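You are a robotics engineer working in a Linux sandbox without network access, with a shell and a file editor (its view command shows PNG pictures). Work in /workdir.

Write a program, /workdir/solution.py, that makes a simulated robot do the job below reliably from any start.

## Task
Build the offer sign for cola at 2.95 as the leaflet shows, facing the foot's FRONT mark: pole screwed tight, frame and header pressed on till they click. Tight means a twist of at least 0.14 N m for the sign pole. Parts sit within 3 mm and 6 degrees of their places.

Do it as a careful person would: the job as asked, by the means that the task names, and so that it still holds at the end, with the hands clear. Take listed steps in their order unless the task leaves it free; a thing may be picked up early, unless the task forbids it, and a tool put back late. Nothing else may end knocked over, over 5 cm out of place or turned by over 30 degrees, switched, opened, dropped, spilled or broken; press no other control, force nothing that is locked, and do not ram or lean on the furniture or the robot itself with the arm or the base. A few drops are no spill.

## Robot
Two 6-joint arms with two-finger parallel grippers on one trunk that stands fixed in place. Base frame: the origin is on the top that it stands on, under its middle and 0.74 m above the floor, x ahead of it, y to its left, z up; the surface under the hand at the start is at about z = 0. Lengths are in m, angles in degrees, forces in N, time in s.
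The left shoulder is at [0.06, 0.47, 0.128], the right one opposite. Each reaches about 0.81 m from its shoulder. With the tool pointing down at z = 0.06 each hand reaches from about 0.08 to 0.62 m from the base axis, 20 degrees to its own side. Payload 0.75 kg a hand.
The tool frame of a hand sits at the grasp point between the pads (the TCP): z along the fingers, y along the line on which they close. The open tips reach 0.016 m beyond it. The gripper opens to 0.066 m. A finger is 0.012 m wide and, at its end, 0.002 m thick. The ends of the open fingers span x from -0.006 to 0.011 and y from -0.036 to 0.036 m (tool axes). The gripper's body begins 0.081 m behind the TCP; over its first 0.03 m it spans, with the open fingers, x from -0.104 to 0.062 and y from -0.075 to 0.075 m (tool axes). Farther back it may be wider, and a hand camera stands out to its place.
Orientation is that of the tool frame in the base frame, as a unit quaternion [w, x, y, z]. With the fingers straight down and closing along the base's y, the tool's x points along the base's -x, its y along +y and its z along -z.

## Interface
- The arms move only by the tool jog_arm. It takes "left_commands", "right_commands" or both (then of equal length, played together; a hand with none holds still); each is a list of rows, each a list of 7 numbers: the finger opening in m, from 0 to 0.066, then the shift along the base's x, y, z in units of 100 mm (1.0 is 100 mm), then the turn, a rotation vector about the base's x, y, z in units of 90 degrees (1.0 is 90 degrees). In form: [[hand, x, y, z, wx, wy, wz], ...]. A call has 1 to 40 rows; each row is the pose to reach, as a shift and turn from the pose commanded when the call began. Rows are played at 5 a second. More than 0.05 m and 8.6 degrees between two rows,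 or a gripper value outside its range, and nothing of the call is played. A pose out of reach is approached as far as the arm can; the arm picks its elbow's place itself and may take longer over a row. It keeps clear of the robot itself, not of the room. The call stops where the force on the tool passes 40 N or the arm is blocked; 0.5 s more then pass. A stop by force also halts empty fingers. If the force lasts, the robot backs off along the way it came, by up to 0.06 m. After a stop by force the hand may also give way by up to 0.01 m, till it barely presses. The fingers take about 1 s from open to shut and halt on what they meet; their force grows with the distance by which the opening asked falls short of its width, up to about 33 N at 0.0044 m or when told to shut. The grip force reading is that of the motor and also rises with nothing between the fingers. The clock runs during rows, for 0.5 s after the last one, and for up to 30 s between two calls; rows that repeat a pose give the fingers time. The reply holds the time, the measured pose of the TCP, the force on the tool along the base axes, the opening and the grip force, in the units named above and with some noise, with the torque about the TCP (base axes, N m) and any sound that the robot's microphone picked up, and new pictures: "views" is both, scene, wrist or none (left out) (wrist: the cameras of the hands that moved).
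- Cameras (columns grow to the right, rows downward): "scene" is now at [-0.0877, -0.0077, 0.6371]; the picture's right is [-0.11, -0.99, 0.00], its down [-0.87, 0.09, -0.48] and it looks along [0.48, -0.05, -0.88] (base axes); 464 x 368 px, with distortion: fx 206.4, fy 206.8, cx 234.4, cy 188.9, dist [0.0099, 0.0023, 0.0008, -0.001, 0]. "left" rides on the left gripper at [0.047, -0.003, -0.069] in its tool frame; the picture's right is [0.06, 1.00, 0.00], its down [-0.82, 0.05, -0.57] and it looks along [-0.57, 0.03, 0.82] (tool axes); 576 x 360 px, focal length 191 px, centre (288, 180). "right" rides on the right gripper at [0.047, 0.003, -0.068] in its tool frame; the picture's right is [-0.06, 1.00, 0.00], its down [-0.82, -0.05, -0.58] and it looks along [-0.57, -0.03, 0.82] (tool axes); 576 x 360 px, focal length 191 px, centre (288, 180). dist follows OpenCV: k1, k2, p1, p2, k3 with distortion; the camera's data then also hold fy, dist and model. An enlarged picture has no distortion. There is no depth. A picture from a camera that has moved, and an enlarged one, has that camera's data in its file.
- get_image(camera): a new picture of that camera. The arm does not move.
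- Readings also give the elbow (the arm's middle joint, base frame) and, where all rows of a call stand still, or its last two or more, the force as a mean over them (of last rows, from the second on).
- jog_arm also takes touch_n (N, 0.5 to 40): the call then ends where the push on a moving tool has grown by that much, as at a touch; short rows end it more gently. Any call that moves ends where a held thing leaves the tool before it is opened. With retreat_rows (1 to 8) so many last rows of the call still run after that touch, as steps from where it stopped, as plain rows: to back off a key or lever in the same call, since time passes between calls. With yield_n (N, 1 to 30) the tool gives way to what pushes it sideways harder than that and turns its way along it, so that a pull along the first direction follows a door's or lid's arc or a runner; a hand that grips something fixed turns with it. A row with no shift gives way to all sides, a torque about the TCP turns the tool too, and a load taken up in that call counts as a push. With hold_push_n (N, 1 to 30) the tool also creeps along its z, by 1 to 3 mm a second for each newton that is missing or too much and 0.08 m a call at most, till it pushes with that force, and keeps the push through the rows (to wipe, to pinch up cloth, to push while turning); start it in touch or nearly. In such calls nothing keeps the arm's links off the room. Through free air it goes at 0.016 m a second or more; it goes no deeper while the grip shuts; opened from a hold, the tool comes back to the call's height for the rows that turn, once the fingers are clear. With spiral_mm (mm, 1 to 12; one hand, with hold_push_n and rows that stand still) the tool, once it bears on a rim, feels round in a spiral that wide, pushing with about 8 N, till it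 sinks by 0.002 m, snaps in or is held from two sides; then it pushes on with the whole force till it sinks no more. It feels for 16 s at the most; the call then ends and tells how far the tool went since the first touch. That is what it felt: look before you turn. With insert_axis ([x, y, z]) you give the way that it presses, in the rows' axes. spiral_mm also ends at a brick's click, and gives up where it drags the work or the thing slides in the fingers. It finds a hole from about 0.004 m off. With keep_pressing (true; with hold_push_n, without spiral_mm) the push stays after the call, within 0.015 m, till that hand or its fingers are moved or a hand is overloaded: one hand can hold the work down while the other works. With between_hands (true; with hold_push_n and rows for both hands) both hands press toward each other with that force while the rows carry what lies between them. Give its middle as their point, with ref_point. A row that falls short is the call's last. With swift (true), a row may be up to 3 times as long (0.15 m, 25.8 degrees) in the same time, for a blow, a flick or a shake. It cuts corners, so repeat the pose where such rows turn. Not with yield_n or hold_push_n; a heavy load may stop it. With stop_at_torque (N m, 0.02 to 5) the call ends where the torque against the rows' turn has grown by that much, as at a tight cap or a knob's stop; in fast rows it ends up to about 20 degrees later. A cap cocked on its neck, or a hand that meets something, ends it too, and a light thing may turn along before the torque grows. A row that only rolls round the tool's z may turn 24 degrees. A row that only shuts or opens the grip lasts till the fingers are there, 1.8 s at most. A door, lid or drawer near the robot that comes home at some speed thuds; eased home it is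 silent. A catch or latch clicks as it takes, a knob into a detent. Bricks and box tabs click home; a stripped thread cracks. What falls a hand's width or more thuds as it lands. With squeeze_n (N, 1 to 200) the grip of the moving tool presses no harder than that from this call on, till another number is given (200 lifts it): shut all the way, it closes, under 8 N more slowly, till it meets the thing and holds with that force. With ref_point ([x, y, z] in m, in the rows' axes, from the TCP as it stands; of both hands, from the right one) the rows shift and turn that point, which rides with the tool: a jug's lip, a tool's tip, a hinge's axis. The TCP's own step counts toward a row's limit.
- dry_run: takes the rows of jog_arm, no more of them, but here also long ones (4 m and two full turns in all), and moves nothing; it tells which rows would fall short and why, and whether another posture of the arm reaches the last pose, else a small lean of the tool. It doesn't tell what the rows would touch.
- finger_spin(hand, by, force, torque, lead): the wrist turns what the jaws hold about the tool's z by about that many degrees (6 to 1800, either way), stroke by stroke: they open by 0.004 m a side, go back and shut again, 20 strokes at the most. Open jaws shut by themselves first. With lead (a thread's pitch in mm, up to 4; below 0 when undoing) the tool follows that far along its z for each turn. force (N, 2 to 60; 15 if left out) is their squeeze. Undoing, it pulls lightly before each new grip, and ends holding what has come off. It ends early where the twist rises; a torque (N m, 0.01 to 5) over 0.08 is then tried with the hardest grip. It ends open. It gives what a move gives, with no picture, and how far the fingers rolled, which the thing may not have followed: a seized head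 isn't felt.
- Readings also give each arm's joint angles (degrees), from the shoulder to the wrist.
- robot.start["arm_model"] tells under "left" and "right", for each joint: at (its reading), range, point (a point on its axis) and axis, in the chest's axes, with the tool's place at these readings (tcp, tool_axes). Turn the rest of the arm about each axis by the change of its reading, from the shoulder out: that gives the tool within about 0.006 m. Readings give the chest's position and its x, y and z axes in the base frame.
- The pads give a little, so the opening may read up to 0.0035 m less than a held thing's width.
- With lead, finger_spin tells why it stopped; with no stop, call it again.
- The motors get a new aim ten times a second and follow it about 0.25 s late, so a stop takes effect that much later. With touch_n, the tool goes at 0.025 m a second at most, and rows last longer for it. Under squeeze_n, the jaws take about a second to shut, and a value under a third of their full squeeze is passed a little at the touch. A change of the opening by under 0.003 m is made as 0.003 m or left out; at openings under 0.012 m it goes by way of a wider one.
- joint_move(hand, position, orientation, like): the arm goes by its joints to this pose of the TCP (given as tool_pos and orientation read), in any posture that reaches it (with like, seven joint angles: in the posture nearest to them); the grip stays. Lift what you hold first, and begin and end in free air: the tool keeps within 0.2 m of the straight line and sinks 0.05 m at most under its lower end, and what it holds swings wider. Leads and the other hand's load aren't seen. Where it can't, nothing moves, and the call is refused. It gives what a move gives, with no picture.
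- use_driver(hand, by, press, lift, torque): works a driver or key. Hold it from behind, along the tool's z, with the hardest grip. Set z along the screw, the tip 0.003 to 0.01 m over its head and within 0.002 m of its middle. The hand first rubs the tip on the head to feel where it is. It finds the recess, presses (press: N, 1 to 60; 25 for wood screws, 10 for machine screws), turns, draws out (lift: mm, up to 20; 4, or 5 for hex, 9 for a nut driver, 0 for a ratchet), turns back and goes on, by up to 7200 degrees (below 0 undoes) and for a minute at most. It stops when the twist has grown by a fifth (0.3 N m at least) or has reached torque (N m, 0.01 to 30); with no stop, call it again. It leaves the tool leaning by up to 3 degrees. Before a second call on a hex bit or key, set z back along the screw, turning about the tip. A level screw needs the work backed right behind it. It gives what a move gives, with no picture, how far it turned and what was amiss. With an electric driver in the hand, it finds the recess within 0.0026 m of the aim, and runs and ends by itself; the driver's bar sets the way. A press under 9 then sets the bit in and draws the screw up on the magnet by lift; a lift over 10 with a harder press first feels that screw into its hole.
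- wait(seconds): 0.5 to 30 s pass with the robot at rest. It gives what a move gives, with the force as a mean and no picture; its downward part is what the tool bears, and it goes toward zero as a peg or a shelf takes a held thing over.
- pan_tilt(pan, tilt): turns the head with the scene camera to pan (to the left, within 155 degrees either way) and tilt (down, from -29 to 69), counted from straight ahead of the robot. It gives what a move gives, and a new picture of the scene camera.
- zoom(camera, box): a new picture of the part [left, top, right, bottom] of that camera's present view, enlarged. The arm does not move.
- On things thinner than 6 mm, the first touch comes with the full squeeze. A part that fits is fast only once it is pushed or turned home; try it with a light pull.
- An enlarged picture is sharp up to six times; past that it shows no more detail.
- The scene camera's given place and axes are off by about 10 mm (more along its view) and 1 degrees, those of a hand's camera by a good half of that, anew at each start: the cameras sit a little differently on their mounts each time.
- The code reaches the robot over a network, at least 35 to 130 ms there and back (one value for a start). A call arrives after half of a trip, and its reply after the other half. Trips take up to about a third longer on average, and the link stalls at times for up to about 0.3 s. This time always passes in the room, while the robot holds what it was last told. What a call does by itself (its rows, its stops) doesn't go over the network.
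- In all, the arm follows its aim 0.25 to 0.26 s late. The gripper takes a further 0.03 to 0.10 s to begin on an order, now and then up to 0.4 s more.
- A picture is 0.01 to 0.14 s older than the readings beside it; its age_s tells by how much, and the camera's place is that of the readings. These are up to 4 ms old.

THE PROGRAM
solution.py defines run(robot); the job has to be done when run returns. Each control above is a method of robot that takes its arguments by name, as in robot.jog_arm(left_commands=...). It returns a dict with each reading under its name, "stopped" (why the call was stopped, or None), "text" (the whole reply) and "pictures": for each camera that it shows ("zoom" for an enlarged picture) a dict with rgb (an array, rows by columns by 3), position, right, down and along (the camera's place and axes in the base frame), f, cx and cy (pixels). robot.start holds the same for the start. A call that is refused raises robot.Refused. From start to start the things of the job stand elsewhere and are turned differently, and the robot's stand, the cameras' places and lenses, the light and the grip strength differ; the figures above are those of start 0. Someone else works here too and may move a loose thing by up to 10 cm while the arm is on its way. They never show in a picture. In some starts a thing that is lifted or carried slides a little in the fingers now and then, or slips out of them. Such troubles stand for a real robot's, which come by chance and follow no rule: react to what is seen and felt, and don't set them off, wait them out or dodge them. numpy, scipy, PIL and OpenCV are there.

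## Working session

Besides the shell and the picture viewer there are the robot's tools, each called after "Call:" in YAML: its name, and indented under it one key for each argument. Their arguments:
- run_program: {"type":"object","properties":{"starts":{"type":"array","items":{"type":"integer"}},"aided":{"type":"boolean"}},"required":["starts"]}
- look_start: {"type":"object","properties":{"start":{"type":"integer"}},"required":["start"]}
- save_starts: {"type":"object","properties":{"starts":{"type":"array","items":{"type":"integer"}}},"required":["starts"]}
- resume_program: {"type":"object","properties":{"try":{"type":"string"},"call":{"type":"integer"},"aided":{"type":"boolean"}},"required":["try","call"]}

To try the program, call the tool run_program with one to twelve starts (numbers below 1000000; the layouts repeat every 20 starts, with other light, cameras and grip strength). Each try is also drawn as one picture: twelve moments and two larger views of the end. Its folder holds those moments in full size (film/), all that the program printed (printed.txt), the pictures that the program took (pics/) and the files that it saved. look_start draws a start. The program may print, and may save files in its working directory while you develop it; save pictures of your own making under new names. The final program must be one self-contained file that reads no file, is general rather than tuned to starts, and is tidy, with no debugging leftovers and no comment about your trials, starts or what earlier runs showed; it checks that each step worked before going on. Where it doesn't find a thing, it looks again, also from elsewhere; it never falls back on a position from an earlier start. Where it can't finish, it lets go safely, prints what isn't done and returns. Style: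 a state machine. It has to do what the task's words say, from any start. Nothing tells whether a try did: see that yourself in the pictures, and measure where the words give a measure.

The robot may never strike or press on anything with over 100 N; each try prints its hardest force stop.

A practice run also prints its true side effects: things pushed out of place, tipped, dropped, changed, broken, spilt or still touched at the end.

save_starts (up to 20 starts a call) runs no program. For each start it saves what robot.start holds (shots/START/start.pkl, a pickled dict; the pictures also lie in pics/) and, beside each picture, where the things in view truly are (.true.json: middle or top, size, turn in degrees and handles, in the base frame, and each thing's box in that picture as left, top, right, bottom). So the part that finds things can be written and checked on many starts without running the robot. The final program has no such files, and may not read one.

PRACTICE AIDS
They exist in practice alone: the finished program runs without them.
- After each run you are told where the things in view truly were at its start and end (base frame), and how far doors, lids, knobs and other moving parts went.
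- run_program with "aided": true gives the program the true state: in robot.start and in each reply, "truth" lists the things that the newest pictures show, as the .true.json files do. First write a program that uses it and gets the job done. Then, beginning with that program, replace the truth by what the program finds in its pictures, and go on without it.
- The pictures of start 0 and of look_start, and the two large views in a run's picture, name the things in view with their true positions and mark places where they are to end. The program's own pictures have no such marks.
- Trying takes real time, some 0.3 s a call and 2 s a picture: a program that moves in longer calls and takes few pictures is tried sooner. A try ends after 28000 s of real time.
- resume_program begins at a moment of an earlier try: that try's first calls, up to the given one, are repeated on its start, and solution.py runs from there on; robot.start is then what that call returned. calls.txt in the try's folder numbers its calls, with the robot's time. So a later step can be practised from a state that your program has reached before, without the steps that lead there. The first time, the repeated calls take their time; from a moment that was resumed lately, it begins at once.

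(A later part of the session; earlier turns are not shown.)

Call:
run_program:
  starts: [200,201,202,203,204,205,206,207,208,209]

```text
start 200: the program ran to its end; ended at 1143 s after 626 calls; force stops 0; side effects: none; picture: runs/044_start200/film.png
truly, at the start (base frame, m): sign foot middle [0.262, -0.074, 0.016], turned 81.0 degrees; cola tile middle [0.312, -0.307, 0.043], turned -126.0 degrees; number two tile middle [0.214, -0.35, 0.043], turned -126.0 degrees; number nine tile middle [0.182, -0.3, 0.043], turned -126.0 degrees; number five tile middle [0.274, -0.265, 0.043], turned -126.0 degrees; sign pole middle [0.2, 0.124, 0.013], turned 146.0 degrees; price frame middle [0.327, 0.175, 0.008], turned -105.0 degrees; sign header middle [0.423, 0.104, 0.008], turned 91.0 degrees; tea tile middle [0.265, -0.372, 0.043], turned -126.0 degrees; number seven tile middle [0.244, -0.307, 0.043], turned -126.0 degrees; tile holder middle [0.244, -0.307, 0.011], turned -126.0 degrees; number three tile middle [0.217, -0.251, 0.043], turned -126.0 degrees; leaflet middle [0.615, -0.093, 0.133], turned -96.0 degrees
truly, at the end (base frame, m): sign foot middle [0.258, -0.076, 0.016], turned 81.0 degrees; cola tile middle [0.248, -0.135, 0.131], turned 81.0 degrees; number two tile middle [0.258, -0.081, 0.131], turned 81.0 degrees; number nine tile middle [0.264, -0.037, 0.131], turned 81.0 degrees; number five tile middle [0.271, 0.001, 0.131], turned 81.0 degrees; sign pole middle [0.258, -0.076, 0.055], turned 79.0 degrees; price frame middle [0.258, -0.076, 0.123], turned 81.0 degrees; sign header middle [0.258, -0.076, 0.176], turned 81.0 degrees; tea tile middle [0.26, -0.379, 0.043], turned -125.0 degrees; number seven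 tile middle [0.238, -0.314, 0.043], turned -125.0 degrees; tile holder middle [0.238, -0.314, 0.011], turned -125.0 degrees; number three tile middle [0.211, -0.258, 0.043], turned -125.0 degrees
0.4  0.7 -1.6] [-1.5  0.2 -0.2  0.2  0.1 -0. ]
    #596 right sees foot: q 0.69 off [-0.6 -0.6  2.  -0.1  0.2 -0.2] chi 2 
    #596 right sees frame: q 0.00 off [0. 0. 0. 0. 0. 0.] chi 0 REJECTED
    #596 right sees header: q 0.84 off [ 0.  -0.2 -0.7 -0.4  0.1  0.2] chi 1 
    #599 left sees foot: q 0.97 off [ 0.1 -0.2  0.  -0.1 -0.  -0. ] chi 0 
    #599 left sees frame: q 0.87 off [-0.3 -0.2  0.3 -0.  -0.1 -0. ] chi 3 
    #599 left sees header: q 0.97 off [-0.   0.6  0.9 -0.1 -0.4  0.1] chi 1 
      frame on foot [ 0.5 -0.2  1.1  0.2  0.1  0.1]
    #599 MISPLACED [-1.   0.  14.  -0.3  0.4  0.4] in hand [-0.6 -0.  -0.6  0.4  0.3  0.2]
      there? True [-1.   0.  -1.  -0.3  0.4  0.4]
    #604 arrive right: [-0.3 -1.  -0.4] [-0.6  1.  -0.5] [ 1.2 -0.2  0.3] [-0.   0.9  0.5] [-0.3 -0.3  1.2  0.2  0.   0.1]
    #605 push -6: off [ 0.8 -0.7  1.5 -0.1  0.1  0.2] F [1.2, 0.8, 15.0]
    #608 right sees foot: q 0.74 off [ 0.3 -0.3  0.6  0.   0.   0.2] chi 0 
    #608 right sees frame: q 0.00 off [0. 0. 0. 0. 0. 0.] chi 0 REJECTED
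    #608 right sees header: q 0.84 off [ 0.  -0.1 -0.9 -0.2  0.   0.2] chi 1 
    #611 left sees foot: q 0.99 off [-0.2  0.2 -0.   0.   0.  -0. ] chi 0 
    #611 left sees frame: q 0.79 off [ 0.1  0.1  0.1  0.  -0.1 -0.3] chi 1 
    #611 left sees header: q 1.00 off [-0.3  0.2  0.4  0.1 -0.5 -0.1] chi 1 
      frame on foot [ 0.5 -0.2  1.1  0.2  0.1 -0.1]
    #611 MISPLACED [-0.5 -0.7  1.4 -0.4 -0.   0.2] in hand [-0.6 -0.2 -0.7  0.7  0.3  0. ]
== press header #611 t=1117.6 cpu=149 
    #613 push -12: off [ 0.  -1.1  1.3 -0.  -0.   0.3] F [3.5, 6.7, 18.8]
    #614 push -17: off [-0.4 -1.6  1.1 -0.  -0.   0.1] F [6.1, 11.7, 20.8]
    #615 jog_arm t=1125.2 stopped=None | heard: snap
    #615 push -22: off [-0.1 -0.9  0.2  0.1 -0.1  0. ] F [6.3, 14.4, 29.6]
== check header #618 t=1130.9 cpu=149 
    #621 right sees foot: q 1.17 off [-0.3 -0.4  0.1 -0.   0.  -0.1] chi 0 
    #621 right sees frame: q 0.06 off [ 0.2 -0.  -0.   0.   0.1 -1. ] chi 2 REJECTED
    #621 right sees header: q 0.94 off [ 0.4  0.6 -0.6 -0.1  0.1  0.3] chi 1 
    #624 left sees foot: q 0.99 off [-0.1 -0.  -0.  -0.   0.   0. ] chi 0 
    #624 left sees frame: q 0.79 off [-0.1 -0.   0.1 -0.  -0.1  0.1] chi 0 
    #624 left sees header: q 1.02 off [-0.  -0.1  0.8 -0.1 -0.2  0. ] chi 1 
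      frame on foot [ 0.5 -0.2  1.2  0.2  0.1  0.1]
    #624 MISPLACED [ 0.  -0.2  0.5 -0.2  0.1  0.1]  [ 0.  -0.2  0.5 -0.2  0.1  0.1]
== finish  #624 t=1133.9 cpu=151 
The sign is built.

start 201: the program ran to its end; ended at 1113 s after 638 calls; force stops 0; side effects: none; picture: runs/044_start201/film.png
truly, at the start (base frame, m): sign foot middle [0.175, 0.051, 0.016], turned 173.0 degrees; cola tile middle [0.235, -0.106, 0.043], turned -69.0 degrees; number two tile middle [0.217, -0.211, 0.043], turned -69.0 degrees; number nine tile middle [0.157, -0.21, 0.043], turned -69.0 degrees; number five tile middle [0.18, -0.114, 0.043], turned -69.0 degrees; sign pole middle [0.16, 0.184, 0.013], turned 30.0 degrees; price frame middle [0.257, 0.246, 0.042], turned -78.0 degrees; sign header middle [0.369, 0.277, 0.019], turned -84.0 degrees; tea tile middle [0.264, -0.181, 0.043], turned -69.0 degrees; number seven tile middle [0.198, -0.163, 0.043], turned -69.0 degrees; leaflet middle [0.527, -0.028, 0.133], turned -84.0 degrees; number three tile middle [0.136, -0.154, 0.043], turned -69.0 degrees; tile holder middle [0.198, -0.163, 0.011], turned -69.0 degrees
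truly, at the end (base frame, m): sign foot middle [0.173, 0.056, 0.016], turned 172.0 degrees; cola tile middle [0.232, 0.047, 0.131], turned 172.0 degrees; number two tile middle [0.178, 0.056, 0.131], turned 172.0 degrees; number nine tile middle [0.135, 0.062, 0.131], turned 172.0 degrees; number five tile middle [0.097, 0.067, 0.131], turned 172.0 degrees; sign pole middle [0.173, 0.056, 0.055], turned 143.0 degrees; price frame middle [0.173, 0.056, 0.123], turned 172.0 degrees; sign header middle [0.173, 0.056, 0.176], turned 171.0 degrees; tea tile middle [0.264, -0.179, 0.043], turned -69.0 degrees; number seven tile middle [0.199, -0.161, 0.043], turned -69.0 degrees; tile holder middle [0.199, -0.161, 0.011], turned -69.0 degrees; number three tile middle [0.137, -0.153, 0.043], turned -69.0 degrees
9 -0.3 -0.  -0. ]
    #602 MISPLACED [ 1.2 -1.   7.9  1.2 -0.1  0.1] in hand [-3.   1.7  4.5 -3.   0.4 -0.9]
    #610 arrive left: [ 0.2  0.9 -0.9] [ 0.2 -0.9 -0.2] [-0.   0.6 -0.5] [-0.3 -1.3 -0.2] [0.8 0.2 0.3] [-1.   0.4  0.1] [-0.7 -0.1 -0.1 -0.1 -0.1  0.1]
    #613 left sees foot: q 1.17 off [ 0.5  0.2  0.7 -0.  -0.1 -0. ] chi 0 
    #613 left sees frame: q 0.59 off [ 0.   0.1  0.2 -0.   0.   0.1] chi 0 
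    #613 left sees header: q 0.83 off [ 0.5 -0.1 -0.4 -0.2 -0.3  0. ] chi 1 
    #616 right sees foot: q 0.00 off [0. 0. 0. 0. 0. 0.] chi 0 REJECTED
    #616 right sees frame: q 0.89 off [ 0.1 -0.1  0.2  0.   0.   0.1] chi 2 
    #616 right sees header: q 0.62 off [ 0.   0.5  0.5 -0.1 -0.  -0.1] chi 1 
      frame on foot [-0.  -0.   0.9 -0.3 -0.   0.1]
    #616 MISPLACED [-0.6  1.4 14.   0.   0.1 -0. ] in hand [-2.6  1.8  4.5 -3.1  0.6 -0.9]
      there? True [-0.6  0.4 -1.   0.   0.1 -0. ]
    #618 arrive left: [0.9 0.2 1.2] [-0.2  0.3 -0.6  0.   0.1 -0. ]
    #619 push -6: off [ 0.3 -0.3  0.6 -0.6  0.   0.6] F [1.0, -3.1, 12.9]
    #622 left sees foot: q 1.17 off [ 0.4 -0.  -0.2  0.   0.   0. ] chi 0 
    #622 left sees frame: q 0.70 off [ 0.   0.2  0.  -0.1  0.  -0.7] chi 1 
    #622 left sees header: q 0.81 off [ 0.2  0.2 -0.1  0.  -0.1 -0.3] chi 4 
    #625 right sees foot: q 0.00 off [0. 0. 0. 0. 0. 0.] chi 0 REJECTED
    #625 right sees frame: q 0.88 off [-0.1 -0.7  0.1  0.1 -0.1  0.7] chi 7 
    #625 right sees header: q 1.09 off [-0.9  1.3  0.8  0.   0.4  0. ] chi 6 
      frame on foot [-0.  -0.   0.9 -0.3 -0.  -0.3]
    #625 MISPLACED [ 0.   1.6  1.1  0.5 -0.   0.8] in hand [-2.7  1.7  4.3 -3.1  0.5 -0.6]
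== press header #625 t=1089.5 cpu=157 
    #627 jog_arm t=1093.8 stopped=None | heard: snap
    #627 push -12: off [-0.2 -0.7  0.2 -0.7 -0.1  0.4] F [0.8, -5.9, 16.9]
== check header #630 t=1098.2 cpu=157 
    #633 left sees foot: q 1.16 off [-0.2  0.  -1.1  0.1  0.1  0.3] chi 1 
    #633 left sees frame: q 0.62 off [ 0.1  0.3  0.3 -0.1  0.   0.2] chi 1 
    #633 left sees header: q 0.97 off [ 0.9 -0.2  0.6  0.9 -0.7  0.1] chi 6 
    #636 right sees foot: q 0.00 off [0. 0. 0. 0. 0. 0.] chi 0 REJECTED
    #636 right sees frame: q 0.89 off [ 0.1 -0.7  0.2  0.   0.  -0.2] chi 2 
    #636 right sees header: q 1.14 off [-0.2  0.6 -0.4  0.   0.1 -0. ] chi 1 
      frame on foot [-0.  -0.1  0.9 -0.3 -0.  -0.2]
    #636 MISPLACED [-0.   0.   0.6 -0.6  0.   0.1]  [-0.   0.   0.6 -0.6  0.   0.1]
== finish  #636 t=1101.3 cpu=159 
The sign is built.

start 202: the program ran to its end; ended at 942 s after 523 calls; force stops 0; side effects: none; picture: runs/044_start202/film.png
truly, at the start (base frame, m): sign foot middle [0.125, 0.043, 0.016], turned 82.0 degrees; cola tile middle [0.313, -0.221, 0.043], turned -87.0 degrees; number two tile middle [0.263, -0.316, 0.043], turned -87.0 degrees; number nine tile middle [0.207, -0.297, 0.043], turned -87.0 degrees; number five tile middle [0.258, -0.212, 0.043], turned -87.0 degrees; sign pole middle [0.162, 0.198, 0.013], turned 3.0 degrees; price frame middle [0.246, 0.249, 0.042], turned -97.0 degrees; sign header middle [0.368, 0.247, 0.019], turned -97.0 degrees; leaflet middle [0.54, 0.053, 0.133], turned -91.0 degrees; number seven tile middle [0.26, -0.264, 0.043], turned -87.0 degrees; number three tile middle [0.204, -0.237, 0.043], turned -87.0 degrees; tea tile middle [0.317, -0.301, 0.043], turned -87.0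 degrees; tile holder middle [0.26, -0.264, 0.011], turned -87.0 degrees
truly, at the end (base frame, m): sign foot middle [0.122, 0.05, 0.016], turned 79.0 degrees; cola tile middle [0.111, -0.01, 0.131], turned 79.0 degrees; number two tile middle [0.121, 0.044, 0.131], turned 79.0 degrees; number nine tile middle [0.13, 0.088, 0.131], turned 79.0 degrees; number five tile middle [0.137, 0.125, 0.131], turned 79.0 degrees; sign pole middle [0.122, 0.05, 0.055], turned 78.0 degrees; price frame middle [0.122, 0.05, 0.123], turned 79.0 degrees; sign header middle [0.122, 0.05, 0.176], turned 79.0 degrees; tea tile middle [0.314, -0.307, 0.043], turned -87.0 degrees; number seven tile middle [0.257, -0.271, 0.043], turned -87.0 degrees; tile holder middle [0.257, -0.271, 0.011], turned -87.0 degrees; number three tile middle [0.201, -0.244, 0.043], turned -87.0 degrees
 left: [-0.9  1.5 -1. ] [ 0.1 -0.1 -1.3 -0.1 -0.1  0. ]
    #493 arrive left: [ 1.2 -0.1 -1.4] [ 0.8  0.3 -1.2] [ 0.8  0.5 -0.4] [-1.   0.  -0.7] [ 0.6 -0.2  0.6 -0.2 -0.2  0.2]
    #496 left sees foot: q 0.87 off [ 0.5  0.1  0.4 -0.   0.1  0. ] chi 0 
    #496 left sees frame: q 0.00 off [0. 0. 0. 0. 0. 0.] chi 0 REJECTED
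    #496 left sees header: q 0.94 off [-0.1 -0.2 -0.4 -0.4  0.1  0.1] chi 1 
    #499 right sees foot: q 0.00 off [0. 0. 0. 0. 0. 0.] chi 0 REJECTED
    #499 right sees frame: q 0.90 off [ 0.1 -0.   0.   0.   0.  -0. ] chi 0 
    #499 right sees header: q 0.93 off [ 0.2 -0.4 -0.1  0.3 -0.  -0. ] chi 0 
      frame on foot [ 0.2 -0.   0.6  0.   0.1 -0. ]
    #499 MISPLACED [ 0.4  0.3 14.4 -0.2 -0.2  0.3] in hand [ 1.3  0.3 -1.7 -0.5 -0.6 -0.1]
      there? True [ 0.4  0.3 -0.6 -0.2 -0.2  0.3]
    #502 arrive left: [-0.8 -1.5 -0.5] [-0.5  1.2  0.4] [ 0.5  0.5  0.   0.  -0.   0.2]
    #503 push -6: off [-0.9  0.4  0.9  0.2  0.1 -0.3] F [0.2, -1.9, 13.8]
    #506 left sees foot: q 1.11 off [-0.2 -0.2  0.1 -0.   0.1 -0. ] chi 0 
    #506 left sees frame: q 0.00 off [0. 0. 0. 0. 0. 0.] chi 0 REJECTED
    #506 left sees header: q 0.95 off [-0.2 -0.4 -0.3 -0.7  0.1  0.1] chi 1 
    #509 right sees foot: q 0.00 off [0. 0. 0. 0. 0. 0.] chi 0 REJECTED
    #509 right sees frame: q 0.93 off [ 0.2  0.4 -0.2 -0.   0.  -0. ] chi 1 
    #509 right sees header: q 1.05 off [ 0.3  0.4 -0.   0.3 -0.   0.1] chi 0 
      frame on foot [ 0.2 -0.   0.6  0.   0.1 -0.1]
    #509 MISPLACED [ 0.5  1.2  0.7 -0.   0.1 -0.3] in hand [ 1.   0.3 -1.8 -0.4 -0.4 -0.1]
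== press header #509 t=917.9 cpu=170 
    #511 push -12: off [-0.7  1.6  0.8  0.2  0.1 -0.3] F [1.3, -7.2, 17.7]
    #512 jog_arm t=924.1 stopped=None | heard: snap
    #512 push -17: off [-1.   0.9 -0.2  0.1 -0.1 -0. ] F [2.0, -15.1, 22.2]
== check header #515 t=928.9 cpu=170 
    #518 left sees foot: q 1.17 off [-0.3  0.4  0.1 -0.  -0.   0.1] chi 0 
    #518 left sees frame: q 0.84 off [ 0.1 -0.  -0.   0.   0.  -0.1] chi 0 
    #518 left sees header: q 0.98 off [-0.5 -0.3  1.2 -0.7 -0.3 -0. ] chi 3 
    #521 right sees foot: q 0.00 off [0. 0. 0. 0. 0. 0.] chi 0 REJECTED
    #521 right sees frame: q 0.90 off [-0.4 -0.2  0.   0.   0.   0.1] chi 0 
    #521 right sees header: q 1.08 off [-0.   0.3 -1.   0.1 -0.  -0.1] chi 1 
      frame on foot [ 0.1 -0.   0.6  0.   0.1 -0.2]
    #521 MISPLACED [ 0.1  0.3 -0.  -0.2  0.  -0.1]  [ 0.1  0.3 -0.  -0.2  0.  -0.1]
== finish  #521 t=932.2 cpu=172 
The sign is built.

start 203: the program ran to its end; ended at 1131 s after 630 calls; force stops 0; side effects: none; picture: runs/044_start203/film.png
truly, at the start (base frame, m): sign foot middle [0.263, -0.104, 0.016], turned -92.0 degrees; cola tile middle [0.373, -0.271, 0.043], turned -66.0 degrees; number two tile middle [0.359, -0.377, 0.043], turned -66.0 degrees; number nine tile middle [0.3, -0.379, 0.043], turned -66.0 degrees; number five tile middle [0.318, -0.282, 0.043], turned -66.0 degrees; sign pole middle [0.118, -0.047, 0.013], turned 48.0 degrees; price frame middle [0.275, 0.15, 0.042], turned -90.0 degrees; sign header middle [0.407, 0.133, 0.008], turned -100.0 degrees; number three tile middle [0.276, -0.324, 0.043], turned -66.0 degrees; number seven tile middle [0.338, -0.33, 0.043], turned -66.0 degrees; tea tile middle [0.405, -0.344, 0.043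], turned -66.0 degrees; tile holder middle [0.338, -0.33, 0.011], turned -66.0 degrees; leaflet middle [0.595, -0.153, 0.133], turned -90.0 degrees
truly, at the end (base frame, m): sign foot middle [0.261, -0.107, 0.016], turned -93.0 degrees; cola tile middle [0.263, -0.047, 0.131], turned -92.0 degrees; number two tile middle [0.261, -0.102, 0.131], turned -92.0 degrees; number nine tile middle [0.259, -0.146, 0.131], turned -92.0 degrees; number five tile middle [0.258, -0.185, 0.131], turned -92.0 degrees; sign pole middle [0.261, -0.107, 0.055], turned 156.0 degrees; price frame middle [0.261, -0.107, 0.123], turned -92.0 degrees; sign header middle [0.261, -0.107, 0.176], turned 88.0 degrees; number seven tile middle [0.33, -0.333, 0.043], turned -66.0 degrees; tea tile middle [0.397, -0.347, 0.043], turned -65.0 degrees; number three tile middle [0.268, -0.328, 0.043], turned -66.0 degrees; tile holder middle [0.33, -0.333, 0.011], turned -66.0 degrees; leaflet middle [0.595, -0.153, 0.133], turned -90.0 degrees
me on foot [-0.2 -0.2  1.   0.2  0.1  0.4]
    #598 MISPLACED [-0.3  0.5 55.4 -0.8  0.2  0.5] in hand [ 2.7 -0.2 -3.8 -0.1  0.9 -0.1]
    #604 arrive right: [2.6 1.  0.7] [-0.7  0.  -1.2] [-0.   0.5 -0.5] [-0.8 -0.2  0.4] [ 0.8 -0.4  0.4] [ 0.2  0.2  0.1 -0.2 -0.  -0.1]
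    #605 arrive right: [-0.1 -0.4 -0.3  0.  -0.  -0.2]
    #608 right sees foot: q 0.98 off [ 0.1  0.7  0.4  0.1 -0.  -0.1] chi 0 
    #608 right sees frame: q 0.01 off [ 0.1  0.   0.  -0.   0.   0. ] chi 0 REJECTED
    #608 right sees header: q 0.87 off [ 0.1 -0.8 -0.7 -0.1  0.  -0.1] chi 1 
    #611 left sees foot: q 0.99 off [ 0.  -0.2  0.1 -0.1 -0.  -0.1] chi 1 
    #611 left sees frame: q 1.04 off [ 0.1 -0.3 -0.1  0.1 -0.  -0.1] chi 1 
    #611 left sees header: q 1.09 off [ 0.   0.4  0.4  0.2 -0.3 -0.1] chi 0 
      frame on foot [-0.2 -0.2  1.   0.2  0.1  0.4]
    #611 MISPLACED [ 0.1 -0.2 13.5  0.2 -0.2 -0.3] in hand [ 2.8 -0.  -3.8 -0.3  0.9 -0.1]
      there? True [ 0.1 -0.2 -1.5  0.2 -0.2 -0.3]
    #612 arrive right: [ 0.4 -0.1 -0.8  0.  -0.1  0.1]
    #613 push -6: off [ 0.6 -1.5  0.2  0.2 -0.2 -0.1] F [1.5, 1.2, 13.3]
    #614 wait t=1110.1 stopped=None | heard: snap
    #616 right sees foot: q 0.98 off [ 0.1  0.   0.1 -0.  -0.  -0. ] chi 0 
    #616 right sees frame: q 0.01 off [ 0.  -0.  -0.  -0.   0.   0.1] chi 0 REJECTED
    #616 right sees header: q 0.89 off [ 0.1 -0.7 -0.5 -0.3  0.  -0. ] chi 1 
    #619 left sees foot: q 0.99 off [ 0.4 -0.1  0.  -0.  -0.   0. ] chi 0 
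    #619 left sees frame: q 1.07 off [ 0.1 -0.3 -0.1  0.1 -0.  -0. ] chi 1 
    #619 left sees header: q 1.11 off [-0.1  0.7  0.4  0.1 -0.6 -0.1] chi 2 
      frame on foot [-0.2 -0.2  1.   0.2  0.1  0.5]
    #619 MISPLACED [ 0.4  1.1 -0.1  0.6  0.  -0.2] in hand [ 3.1  0.3 -3.9 -0.8  0.7 -0.1]
== press header #619 t=1112.2 cpu=178 
== check header #622 t=1118.0 cpu=178 
    #625 right sees foot: q 0.88 off [-0.2 -0.1 -0.1 -0.1  0.   0.1] chi 0 
    #625 right sees frame: q 0.58 off [ 1.1 -0.1  0.   0.   0.6  0.1] chi 8 
    #625 right sees header: q 0.98 off [-0.9 -0.1 -0.3  0.1 -0.5 -0.2] chi 3 
    #628 left sees foot: q 0.99 off [-0.8 -0.1 -0.1  0.   0.  -0. ] chi 1 
    #628 left sees frame: q 1.08 off [-0.6  0.5  0.2 -0.  -0.1 -0.1] chi 2 
    #628 left sees header: q 1.10 off [ 0.7  0.2  0.5 -0.2 -0.3 -0.1] chi 2 
      frame on foot [-0.2 -0.2  0.9  0.2  0.1  0.5]
    #628 MISPLACED [-0.3 -0.3  0.4  0.6 -0.1 -0.2]  [-0.3 -0.3  0.4  0.6 -0.1 -0.2]
== finish  #628 t=1121.3 cpu=181 
The sign is built.

start 204: the program ran to its end; ended at 1125 s after 664 calls; force stops 0; side effects: none; picture: runs/044_start204/film.png
truly, at the start (base frame, m): sign foot middle [0.222, 0.062, 0.016], turned -104.0 degrees; cola tile middle [0.258, -0.166, 0.043], turned -66.0 degrees; number two tile middle [0.246, -0.272, 0.043], turned -66.0 degrees; number nine tile middle [0.187, -0.275, 0.043], turned -66.0 degrees; number five tile middle [0.203, -0.178, 0.043], turned -66.0 degrees; sign pole middle [0.189, 0.22, 0.013], turned -60.0 degrees; price frame middle [0.302, 0.277, 0.042], turned -84.0 degrees; sign header middle [0.384, 0.297, 0.019], turned -73.0 degrees; tea tile middle [0.291, -0.239, 0.043], turned -66.0 degrees; number seven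 tile middle [0.225, -0.225, 0.043], turned -66.0 degrees; tile holder middle [0.225, -0.225, 0.011], turned -66.0 degrees; number three tile middle [0.162, -0.221, 0.043], turned -66.0 degrees; leaflet middle [0.567, 0.152, 0.133], turned -97.0 degrees
truly, at the end (base frame, m): sign foot middle [0.219, 0.066, 0.016], turned -105.0 degrees; cola tile middle [0.235, 0.123, 0.131], turned -105.0 degrees; number two tile middle [0.22, 0.07, 0.131], turned -105.0 degrees; number nine tile middle [0.208, 0.028, 0.131], turned -105.0 degrees; number five tile middle [0.199, -0.009, 0.131], turned -105.0 degrees; sign pole middle [0.219, 0.066, 0.055], turned 176.0 degrees; price frame middle [0.219, 0.066, 0.123], turned -105.0 degrees; sign header middle [0.219, 0.066, 0.176], turned -105.0 degrees; tea tile middle [0.283, -0.246, 0.043], turned -66.0 degrees; number seven tile middle [0.216, -0.232, 0.043], turned -66.0 degrees; tile holder middle [0.218, -0.231, 0.011], turned -66.0 degrees; number three tile middle [0.155, -0.226, 0.043], turned -66.0 degrees; leaflet middle [0.567, 0.152, 0.133], turned -97.0 degrees
] in hand [-0.2  0.  -0.7  0.   0.8 -0.1]
    #632 arrive left: [ 0.4  0.3 -1.3  0.2  0.2 -0.2]
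    #636 arrive left: [-0.3 -0.6 -1.9] [-1.  -0.3 -1.9] [ 0.7 -0.7 -1.5] [-0.4 -0.2 -0.5 -0.2  0.3  0.2]
    #639 left sees foot: q 0.98 off [-0.3 -0.3  0.6 -0.  -0.  -0.1] chi 0 
    #639 left sees frame: q 0.00 off [0. 0. 0. 0. 0. 0.] chi 0 REJECTED
    #639 left sees header: q 0.94 off [ 0.3  1.1 -0.3 -0.1  0.  -0. ] chi 1 
    #642 right sees foot: q 0.00 off [0. 0. 0. 0. 0. 0.] chi 0 REJECTED
    #642 right sees frame: q 0.83 off [-0.2 -0.2  0.   0.1  0.1 -0.1] chi 1 
    #642 right sees header: q 0.89 off [-0.6 -1.2  0.7 -0.2  0.1  0.2] chi 3 
      frame on foot [-0.1 -0.2  1.   0.2 -0.1 -0. ]
    #642 MISPLACED [ 0.1 -0.2 13.9 -0.1  0.2  0.2] in hand [ 0.4  0.  -1.   0.   1.  -0.1]
      there? True [ 0.1 -0.2 -1.1 -0.1  0.2  0.2]
    #643 arrive left: [-0.4 -0.  -2.   0.1  0.3 -0. ]
    #644 push -6: off [-0.1  0.7  1.4 -0.2 -0.2 -0.2] F [1.3, -0.9, 15.7]
    #647 left sees foot: q 0.98 off [ 0.4 -0.1  0.4 -0.  -0.1  0. ] chi 0 
    #647 left sees frame: q 0.00 off [0. 0. 0. 0. 0. 0.] chi 0 REJECTED
    #647 left sees header: q 0.93 off [ 0.3  1.1 -0.6  0.  -0.   0.1] chi 1 
    #650 right sees foot: q 0.00 off [0. 0. 0. 0. 0. 0.] chi 0 REJECTED
    #650 right sees frame: q 0.84 off [-0.2  0.2 -0.1  0.1  0.1 -0.3] chi 1 
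    #650 right sees header: q 1.15 off [ 0.1 -0.5  0.3 -0.2  0.1  0. ] chi 0 
      frame on foot [-0.1 -0.2  0.9  0.2 -0.1 -0.3]
    #650 MISPLACED [-0.3 -0.3  1.4  0.2 -0.2  0.1] in hand [ 0.2  0.  -1.2  0.   1.1 -0.2]
== press header #650 t=1101.9 cpu=212 
    #652 push -12: off [-0.5  1.   1.3 -0.1 -0.  -0.1] F [0.7, -4.1, 19.2]
    #653 jog_arm t=1107.8 stopped=None | heard: snap
    #653 push -17: off [-0.4  0.6  0.3  0.   0.1  0.1] F [3.3, -9.7, 22.1]
== check header #656 t=1112.7 cpu=212 
    #659 left sees foot: q 1.02 off [-0.3  0.   0.6  0.  -0.   0. ] chi 0 
    #659 left sees frame: q 0.44 off [ 0.7 -0.2  0.1  0.1  0.4  0.2] chi 4 REJECTED
    #659 left sees header: q 0.98 off [-0.1  0.3 -0.3 -0.4  0.1  0.2] chi 1 
    #662 right sees foot: q 0.00 off [0. 0. 0. 0. 0. 0.] chi 0 REJECTED
    #662 right sees frame: q 0.84 off [ 0.1 -0.2 -0.2  0.   0.1 -0.1] chi 1 
    #662 right sees header: q 1.21 off [-0.2  0.3  0.4 -0.1  0.1 -0.1] chi 1 
      frame on foot [-0.1 -0.2  0.9  0.2 -0.1 -0.3]
    #662 MISPLACED [-0.1 -0.1  0.4  0.  -0.2  0.2]  [-0.1 -0.1  0.4  0.  -0.2  0.2]
== finish  #662 t=1115.8 cpu=214 
The sign is built.

start 205: the program ran to its end; ended at 1142 s after 625 calls; force stops 0; side effects: none; picture: runs/044_start205/film.png
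truly, at the start (base frame, m): sign foot middle [0.357, 0.014, 0.016], turned -72.0 degrees; cola tile middle [0.407, -0.184, 0.043], turned -89.0 degrees; number two tile middle [0.354, -0.277, 0.043], turned -89.0 degrees; number nine tile middle [0.298, -0.256, 0.043], turned -89.0 degrees; number five tile middle [0.352, -0.173, 0.043], turned -89.0 degrees; sign pole middle [0.371, 0.165, 0.013], turned -76.0 degrees; price frame middle [0.251, 0.253, 0.042], turned -85.0 degrees; sign header middle [0.374, 0.347, 0.019], turned -74.0 degrees; number seven tile middle [0.353, -0.225, 0.043], turned -89.0 degrees; number three tile middle [0.297, -0.196, 0.043], turned -89.0 degrees; tea tile middle [0.408, -0.264, 0.043], turned -89.0 degrees; tile holder middle [0.353, -0.225, 0.011], turned -89.0 degrees; leaflet middle [0.666, -0.049, 0.133], turned -98.0 degrees
truly, at the end (base frame, m): sign foot middle [0.347, 0.024, 0.016], turned -76.0 degrees; cola tile middle [0.333, 0.083, 0.131], turned -77.0 degrees; number two tile middle [0.346, 0.029, 0.131], turned -77.0 degrees; number nine tile middle [0.356, -0.014, 0.131], turned -77.0 degrees; number five tile middle [0.364, -0.05, 0.131], turned -77.0 degrees; sign pole middle [0.347, 0.024, 0.055], turned -165.0 degrees; price frame middle [0.347, 0.024, 0.123], turned -77.0 degrees; sign header middle [0.347, 0.024, 0.176], turned -77.0 degrees; tea tile middle [0.397, -0.269, 0.043], turned -89.0 degrees; number seven tile middle [0.34, -0.23, 0.043], turned -89.0 degrees; tile holder middle [0.342, -0.23, 0.011], turned -89.0 degrees; number three tile middle [0.284, -0.2, 0.043], turned -90.0 degrees
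0.9] [ 1.4 -0.1 -1.6] [-0.2  2.   1.3] [ 0.2 -0.7  0.4] [-1.3  0.3  0.6] [-0.3 -0.7 -0.7 -0.1 -0.1  0. ]
    #594 left sees foot: q 0.98 off [-0.1 -0.3  0.5 -0.1 -0.  -0. ] chi 0 
    #594 left sees frame: q 0.00 off [0. 0. 0. 0. 0. 0.] chi 0 REJECTED
    #594 left sees header: q 0.90 off [ 0.2 -0.8 -0.7 -1.6 -0.3 -0. ] chi 1 
    #597 right sees foot: q 0.00 off [0. 0. 0. 0. 0. 0.] chi 0 REJECTED
    #597 right sees frame: q 0.90 off [ 0.4  0.1 -0.1 -0.   0.   0. ] chi 1 
    #597 right sees header: q 0.90 off [ 0.5 -0.   0.5  0.1  0.2 -0. ] chi 1 
      frame on foot [ 0.1 -0.1  1.1  0.3 -0.  -0.6]
    #597 MISPLACED [ 0.5  0.4 13.6 -0.2 -0.8  0.1] in hand [ 0.7 -0.4 -0.7  0.5  0.7  0.5]
      there? True [ 0.5 -0.6 -1.4 -0.2 -0.8  0.1]
    #604 arrive left: [ 2.1 -0.2 -0.9] [-0.3 -0.6  1. ] [-0.5  0.6 -0. ] [-0.7 -0.6 -0.5] [-1.1  1.5  0.3] [-0.3 -0.5 -0. ] [-0.1 -2.1 -0.8 -0.1 -0.   0.1]
    #605 push -6: off [ 0.8  0.   0.9 -0.2 -0.1 -0.2] F [3.4, -5.4, 14.0]
    #608 left sees foot: q 0.99 off [-0.2  0.   0.3 -0.   0.  -0. ] chi 0 
    #608 left sees frame: q 0.00 off [0. 0. 0. 0. 0. 0.] chi 0 REJECTED
    #608 left sees header: q 0.90 off [ 0.1 -0.3 -0.9 -0.5 -0.1  0.1] chi 1 
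    #611 right sees foot: q 0.00 off [0. 0. 0. 0. 0. 0.] chi 0 REJECTED
    #611 right sees frame: q 0.87 off [ 0.3 -0.2 -0.1 -0.1 -0.   0.2] chi 1 
    #611 right sees header: q 1.08 off [-0.7  0.4  0.3  0.4  0.1 -0. ] chi 1 
      frame on foot [ 0.1 -0.1  1.1  0.3 -0.  -0.5]
    #611 MISPLACED [ 0.   1.8  1.1  0.  -0.3 -0.4] in hand [ 0.4 -0.3 -0.9  0.5  0.6  0.4]
== press header #611 t=1117.0 cpu=143 
    #613 push -12: off [ 1.2  1.   1.3 -0.3 -0.2  0.2] F [7.1, -11.2, 15.4]
    #614 jog_arm t=1123.9 stopped=None | heard: snap
    #614 push -17: off [ 1.1  1.5  1.  -0.  -0.1  0.3] F [8.3, -13.0, 20.9]
== check header #617 t=1129.4 cpu=143 
    #620 left sees foot: q 0.98 off [-0.1  0.5  0.4  0.1  0.  -0. ] chi 0 
    #620 left sees frame: q 0.84 off [ 1.   0.2 -0.  -0.1  0.5  0. ] chi 6 
    #620 left sees header: q 0.97 off [ 0.1 -0.6  1.  -0.3 -0.   0.3] chi 1 
    #623 right sees foot: q 0.00 off [0. 0. 0. 0. 0. 0.] chi 0 REJECTED
    #623 right sees frame: q 0.88 off [-1.1 -0.   0.  -0.   0.   0.1] chi 2 
    #623 right sees header: q 1.16 off [ 0.1 -0.4 -0.5  0.1  0.   0.1] chi 1 
      frame on foot [ 0.1 -0.1  1.1  0.3 -0.  -0.4]
    #623 MISPLACED [ 0.4  0.   0.3 -0.2  0.   0.3]  [ 0.4  0.   0.3 -0.2  0.   0.3]
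== finish  #623 t=1132.5 cpu=145 
The sign is built.

start 206: the program ran to its end; ended at 1089 s after 601 calls; force stops 0; side effects: none; picture: runs/044_start206/film.png
truly, at the start (base frame, m): sign foot middle [0.19, -0.124, 0.016], turned -175.0 degrees; cola tile middle [0.339, -0.341, 0.043], turned -111.0 degrees; number two tile middle [0.255, -0.408, 0.043], turned -111.0 degrees; number nine tile middle [0.212, -0.368, 0.043], turned -111.0 degrees; number five tile middle [0.292, -0.311, 0.043], turned -111.0 degrees; sign pole middle [0.165, 0.037, 0.013], turned -152.0 degrees; price frame middle [0.358, 0.174, 0.042], turned -82.0 degrees; sign header middle [0.481, 0.058, 0.008], turned 73.0 degrees; tea tile middle [0.311, -0.416, 0.043], turned -111.0 degrees; number seven tile middle [0.274, -0.359, 0.043], turned -111.0 degrees; tile holder middle [0.274, -0.359, 0.011], turned -111.0 degrees; number three tile middle [0.233, -0.311, 0.043], turned -111.0 degrees; leaflet middle [0.654, -0.14, 0.133], turned -90.0 degrees
truly, at the end (base frame, m): sign foot middle [0.188, -0.129, 0.016], turned -174.0 degrees; cola tile middle [0.248, -0.123, 0.131], turned -174.0 degrees; number two tile middle [0.193, -0.129, 0.131], turned -174.0 degrees; number nine tile middle [0.148, -0.133, 0.131], turned -174.0 degrees; number five tile middle [0.111, -0.137, 0.131], turned -174.0 degrees; sign pole middle [0.188, -0.129, 0.055], turned -14.0 degrees; price frame middle [0.188, -0.129, 0.123], turned -174.0 degrees; sign header middle [0.188, -0.129, 0.176], turned -174.0 degrees; tea tile middle [0.299, -0.421, 0.043], turned -111.0 degrees; number seven tile middle [0.262, -0.364, 0.043], turned -112.0 degrees; tile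 holder middle [0.263, -0.365, 0.011], turned -112.0 degrees; number three tile middle [0.221, -0.316, 0.043], turned -112.0 degrees
 -2.1  2. ] in hand [ 1.6  0.1 -1.3  0.2 -0.1 -0.3]
    #570 arrive right: [-0.1 -0.8 -0.7] [ 0.2  0.  -1.  -0.2 -0.1  0.2]
    #571 arrive right: [ 0.  -0.  -1.  -0.  -0.1  0.2]
    #574 right sees foot: q 0.88 off [-0.4 -0.   0.4  0.   0.   0.2] chi 1 
    #574 right sees frame: q 0.00 off [0. 0. 0. 0. 0. 0.] chi 0 REJECTED
    #574 right sees header: q 0.92 off [-0.3  0.  -0.6 -0.  -0.  -0.1] chi 1 
    #577 left sees foot: q 0.00 off [0. 0. 0. 0. 0. 0.] chi 0 REJECTED
    #577 left sees frame: q 0.92 off [-0.1  0.3  0.1 -0.   0.  -0. ] chi 1 
    #577 left sees header: q 0.73 off [ 0.1 -0.1 -0.   0.1  0.1 -0.1] chi 0 
      frame on foot [ 0.3 -0.   0.8  0.  -0.1  0.1]
    #577 MISPLACED [-0.4  0.4 13.   0.  -0.1 -0.2] in hand [ 1.4  0.1 -1.2  0.3 -0.2 -0.2]
      there? True [-0.4  0.4 -2.   0.  -0.1 -0.2]
    #580 arrive right: [ 0.7  1.3 -1.2] [-0.2  0.9  0. ] [ 0.5 -0.2  0.6 -0.2 -0.1 -0.1]
    #581 push -6: off [-0.7 -0.7  1.   0.2  0.1 -0.1] F [-1.5, 0.7, 17.4]
    #584 right sees foot: q 0.82 off [-0.2 -0.1  0.4 -0.   0.  -0.1] chi 0 
    #584 right sees frame: q 0.00 off [0. 0. 0. 0. 0. 0.] chi 0 REJECTED
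    #584 right sees header: q 0.92 off [-0.1  0.1 -0.4 -0.  -0.1 -0.2] chi 1 
    #587 left sees foot: q 0.00 off [0. 0. 0. 0. 0. 0.] chi 0 REJECTED
    #587 left sees frame: q 0.92 off [-0.   0.4 -0.1 -0.   0.   0.1] chi 1 
    #587 left sees header: q 1.07 off [ 0.4  0.2 -0.3  0.  -0.1  0.1] chi 0 
      frame on foot [ 0.3 -0.   0.8  0.  -0.1  0.1]
    #587 MISPLACED [ 0.3  0.7  0.7 -0.3  0.1 -0.2] in hand [ 1.8  0.  -1.   0.3 -0.1 -0.1]
== press header #587 t=1063.7 cpu=136 
    #589 push -12: off [-0.6 -0.8  0.6 -0.  -0.1 -0.1] F [0.2, -0.2, 19.2]
    #590 jog_arm t=1069.1 stopped=None | heard: snap
    #590 push -17: off [-0.4 -1.2 -0.4 -0.1 -0.1 -0.2] F [0.5, 0.4, 26.7]
== check header #593 t=1074.2 cpu=136 
    #596 right sees foot: q 1.16 off [ 0.6  0.   0.2  0.1 -0.  -0.1] chi 0 
    #596 right sees frame: q 0.00 off [0. 0. 0. 0. 0. 0.] chi 0 REJECTED
    #596 right sees header: q 0.98 off [-0.3 -0.8 -0.4  0.4 -0.  -0.3] chi 1 
    #599 left sees foot: q 0.00 off [0. 0. 0. 0. 0. 0.] chi 0 REJECTED
    #599 left sees frame: q 0.96 off [-0.5  0.5  0.1 -0.   0.   0. ] chi 1 
    #599 left sees header: q 1.11 off [-0.5 -0.2  0.3  0.1 -0.1  0. ] chi 1 
      frame on foot [ 0.3 -0.   0.8  0.  -0.1  0. ]
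    #599 MISPLACED [ 0.4  0.3 -0.  -0.2  0.1 -0.2]  [ 0.4  0.3 -0.  -0.2  0.1 -0.2]
== finish  #599 t=1077.1 cpu=138 
The sign is built.

start 207: the program ran to its end; ended at 1230 s after 622 calls; force stops 0; side effects: none; picture: runs/044_start207/film.png
truly, at the start (base frame, m): sign foot middle [0.322, -0.061, 0.016], turned 36.0 degrees; cola tile middle [0.459, -0.259, 0.043], turned -110.0 degrees; number two tile middle [0.375, -0.326, 0.043], turned -110.0 degrees; number nine tile middle [0.332, -0.286, 0.043], turned -110.0 degrees; number five tile middle [0.412, -0.228, 0.043], turned -110.0 degrees; sign pole middle [0.203, 0.084, 0.013], turned -136.0 degrees; price frame middle [0.325, 0.2, 0.042], turned -90.0 degrees; sign header middle [0.418, 0.182, 0.008], turned -67.0 degrees; number three tile middle [0.352, -0.23, 0.043], turned -110.0 degrees; number seven tile middle [0.394, -0.277, 0.043], turned -110.0 degrees; tile holder middle [0.394, -0.277, 0.011], turned -110.0 degrees; tea tile middle [0.431, -0.334, 0.043], turned -110.0 degrees; leaflet middle [0.654, -0.041, 0.133], turned -91.0 degrees
truly, at the end (base frame, m): sign foot middle [0.317, -0.071, 0.016], turned 34.0 degrees; cola tile middle [0.267, -0.104, 0.131], turned 33.0 degrees; number two tile middle [0.313, -0.074, 0.131], turned 33.0 degrees; number nine tile middle [0.35, -0.051, 0.131], turned 33.0 degrees; number five tile middle [0.382, -0.029, 0.131], turned 33.0 degrees; sign pole middle [0.317, -0.071, 0.055], turned 149.0 degrees; price frame middle [0.317, -0.071, 0.123], turned 33.0 degrees; sign header middle [0.317, -0.071, 0.176], turned 33.0 degrees; tea tile middle [0.424, -0.339, 0.043], turned -110.0 degrees; number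 seven tile middle [0.387, -0.283, 0.043], turned -110.0 degrees; tile holder middle [0.387, -0.283, 0.011], turned -110.0 degrees; number three tile middle [0.346, -0.235, 0.043], turned -110.0 degrees
.2]
    #588 MISPLACED [-1.8 -3.2 51.5 -0.2  1.3  0.9] in hand [ 2.3  0.4 -2.1 -0.8  0.5 -0.4]
    #592 arrive right: [ 0.9 -1.1  0.8] [ 1.  -1.2  0.6] [ 1.2 -1.   1. ] [-0.4 -0.   0.2 -0.1  0.2  0. ]
    #593 arrive right: [-0.1 -0.3  0.7  0.  -0.  -0. ]
    #596 right sees foot: q 0.98 off [ 0.2  0.1  1.3  0.1 -0.1 -0.1] chi 1 
    #596 right sees frame: q 0.00 off [0. 0. 0. 0. 0. 0.] chi 0 REJECTED
    #596 right sees header: q 0.92 off [ 0.3  0.2 -1.3  0.4 -0.6 -0.1] chi 1 
    #599 left sees foot: q 0.00 off [0. 0. 0. 0. 0. 0.] chi 0 REJECTED
    #599 left sees frame: q 0.75 off [-0.3  0.5  0.1 -0.1 -0.1  0.1] chi 3 
    #599 left sees header: q 0.78 off [ 0.8 -0.2  0.1  0.   0.4  0.1] chi 1 
      frame on foot [-0.3 -0.4  1.4  0.4 -0.1 -0.2]
    #599 MISPLACED [ 0.6 -0.7 14.2  0.2 -0.1  0.1] in hand [ 2.5  0.4 -2.  -0.7  0.7 -0.3]
      there? True [ 0.6 -0.7 -0.8  0.2 -0.1  0.1]
    #602 arrive right: [-0.7 -1.3  0.4] [-0.2 -1.   0.3] [ 0.1 -0.3 -0.1  0.2 -0.1 -0.2]
    #603 push -6: off [ 0.8 -1.   3.1  0.3 -0.3 -0.2] F [0.4, 1.3, 15.5]
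    #606 right sees foot: q 0.99 off [ 0.1  0.   0.6  0.  -0.   0. ] chi 0 
    #606 right sees frame: q 0.00 off [0. 0. 0. 0. 0. 0.] chi 0 REJECTED
    #606 right sees header: q 0.93 off [ 0.2  0.1 -3.3  0.3 -0.4 -0.1] chi 7 
    #609 left sees foot: q 0.00 off [0. 0. 0. 0. 0. 0.] chi 0 REJECTED
    #609 left sees frame: q 0.76 off [ 0.   0.1  0.3  0.1 -0.1  0.1] chi 2 
    #609 left sees header: q 1.02 off [-0.4  0.2 -1.1 -0.2  0.2  0.3] chi 2 
      frame on foot [-0.3 -0.4  1.4  0.4 -0.1 -0.3]
    #609 MISPLACED [ 0.5 -0.7  1.1  0.1 -0.4 -0.2] in hand [ 1.7  0.4 -0.7 -0.7  0.7 -0.3]
== press header #609 t=1203.6 cpu=259 
    #611 jog_arm t=1209.0 stopped=None | heard: snap
    #611 push -12: off [ 0.  -1.1  1.4 -0.  -0.2  0.1] F [7.6, 11.8, 15.1]
== check header #614 t=1214.2 cpu=259 
    #617 right sees foot: q 0.84 off [ 0.  -0.1  0.5  0.1  0.1  0.1] chi 0 
    #617 right sees frame: q 0.80 off [-0.3  0.4  0.  -0.2 -0.2  0.1] chi 1 
    #617 right sees header: q 0.92 off [1.3 0.4 0.8 0.9 0.4 0.1] chi 6 
    #620 left sees foot: q 0.00 off [0. 0. 0. 0. 0. 0.] chi 0 REJECTED
    #620 left sees frame: q 0.76 off [-0.4  0.  -0.3 -0.   0.  -0.1] chi 2 
    #620 left sees header: q 0.95 off [ 0.4 -0.3 -0.6 -0.   0.1 -0. ] chi 1 
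      frame on foot [-0.3 -0.4  1.4  0.4 -0.1 -0.3]
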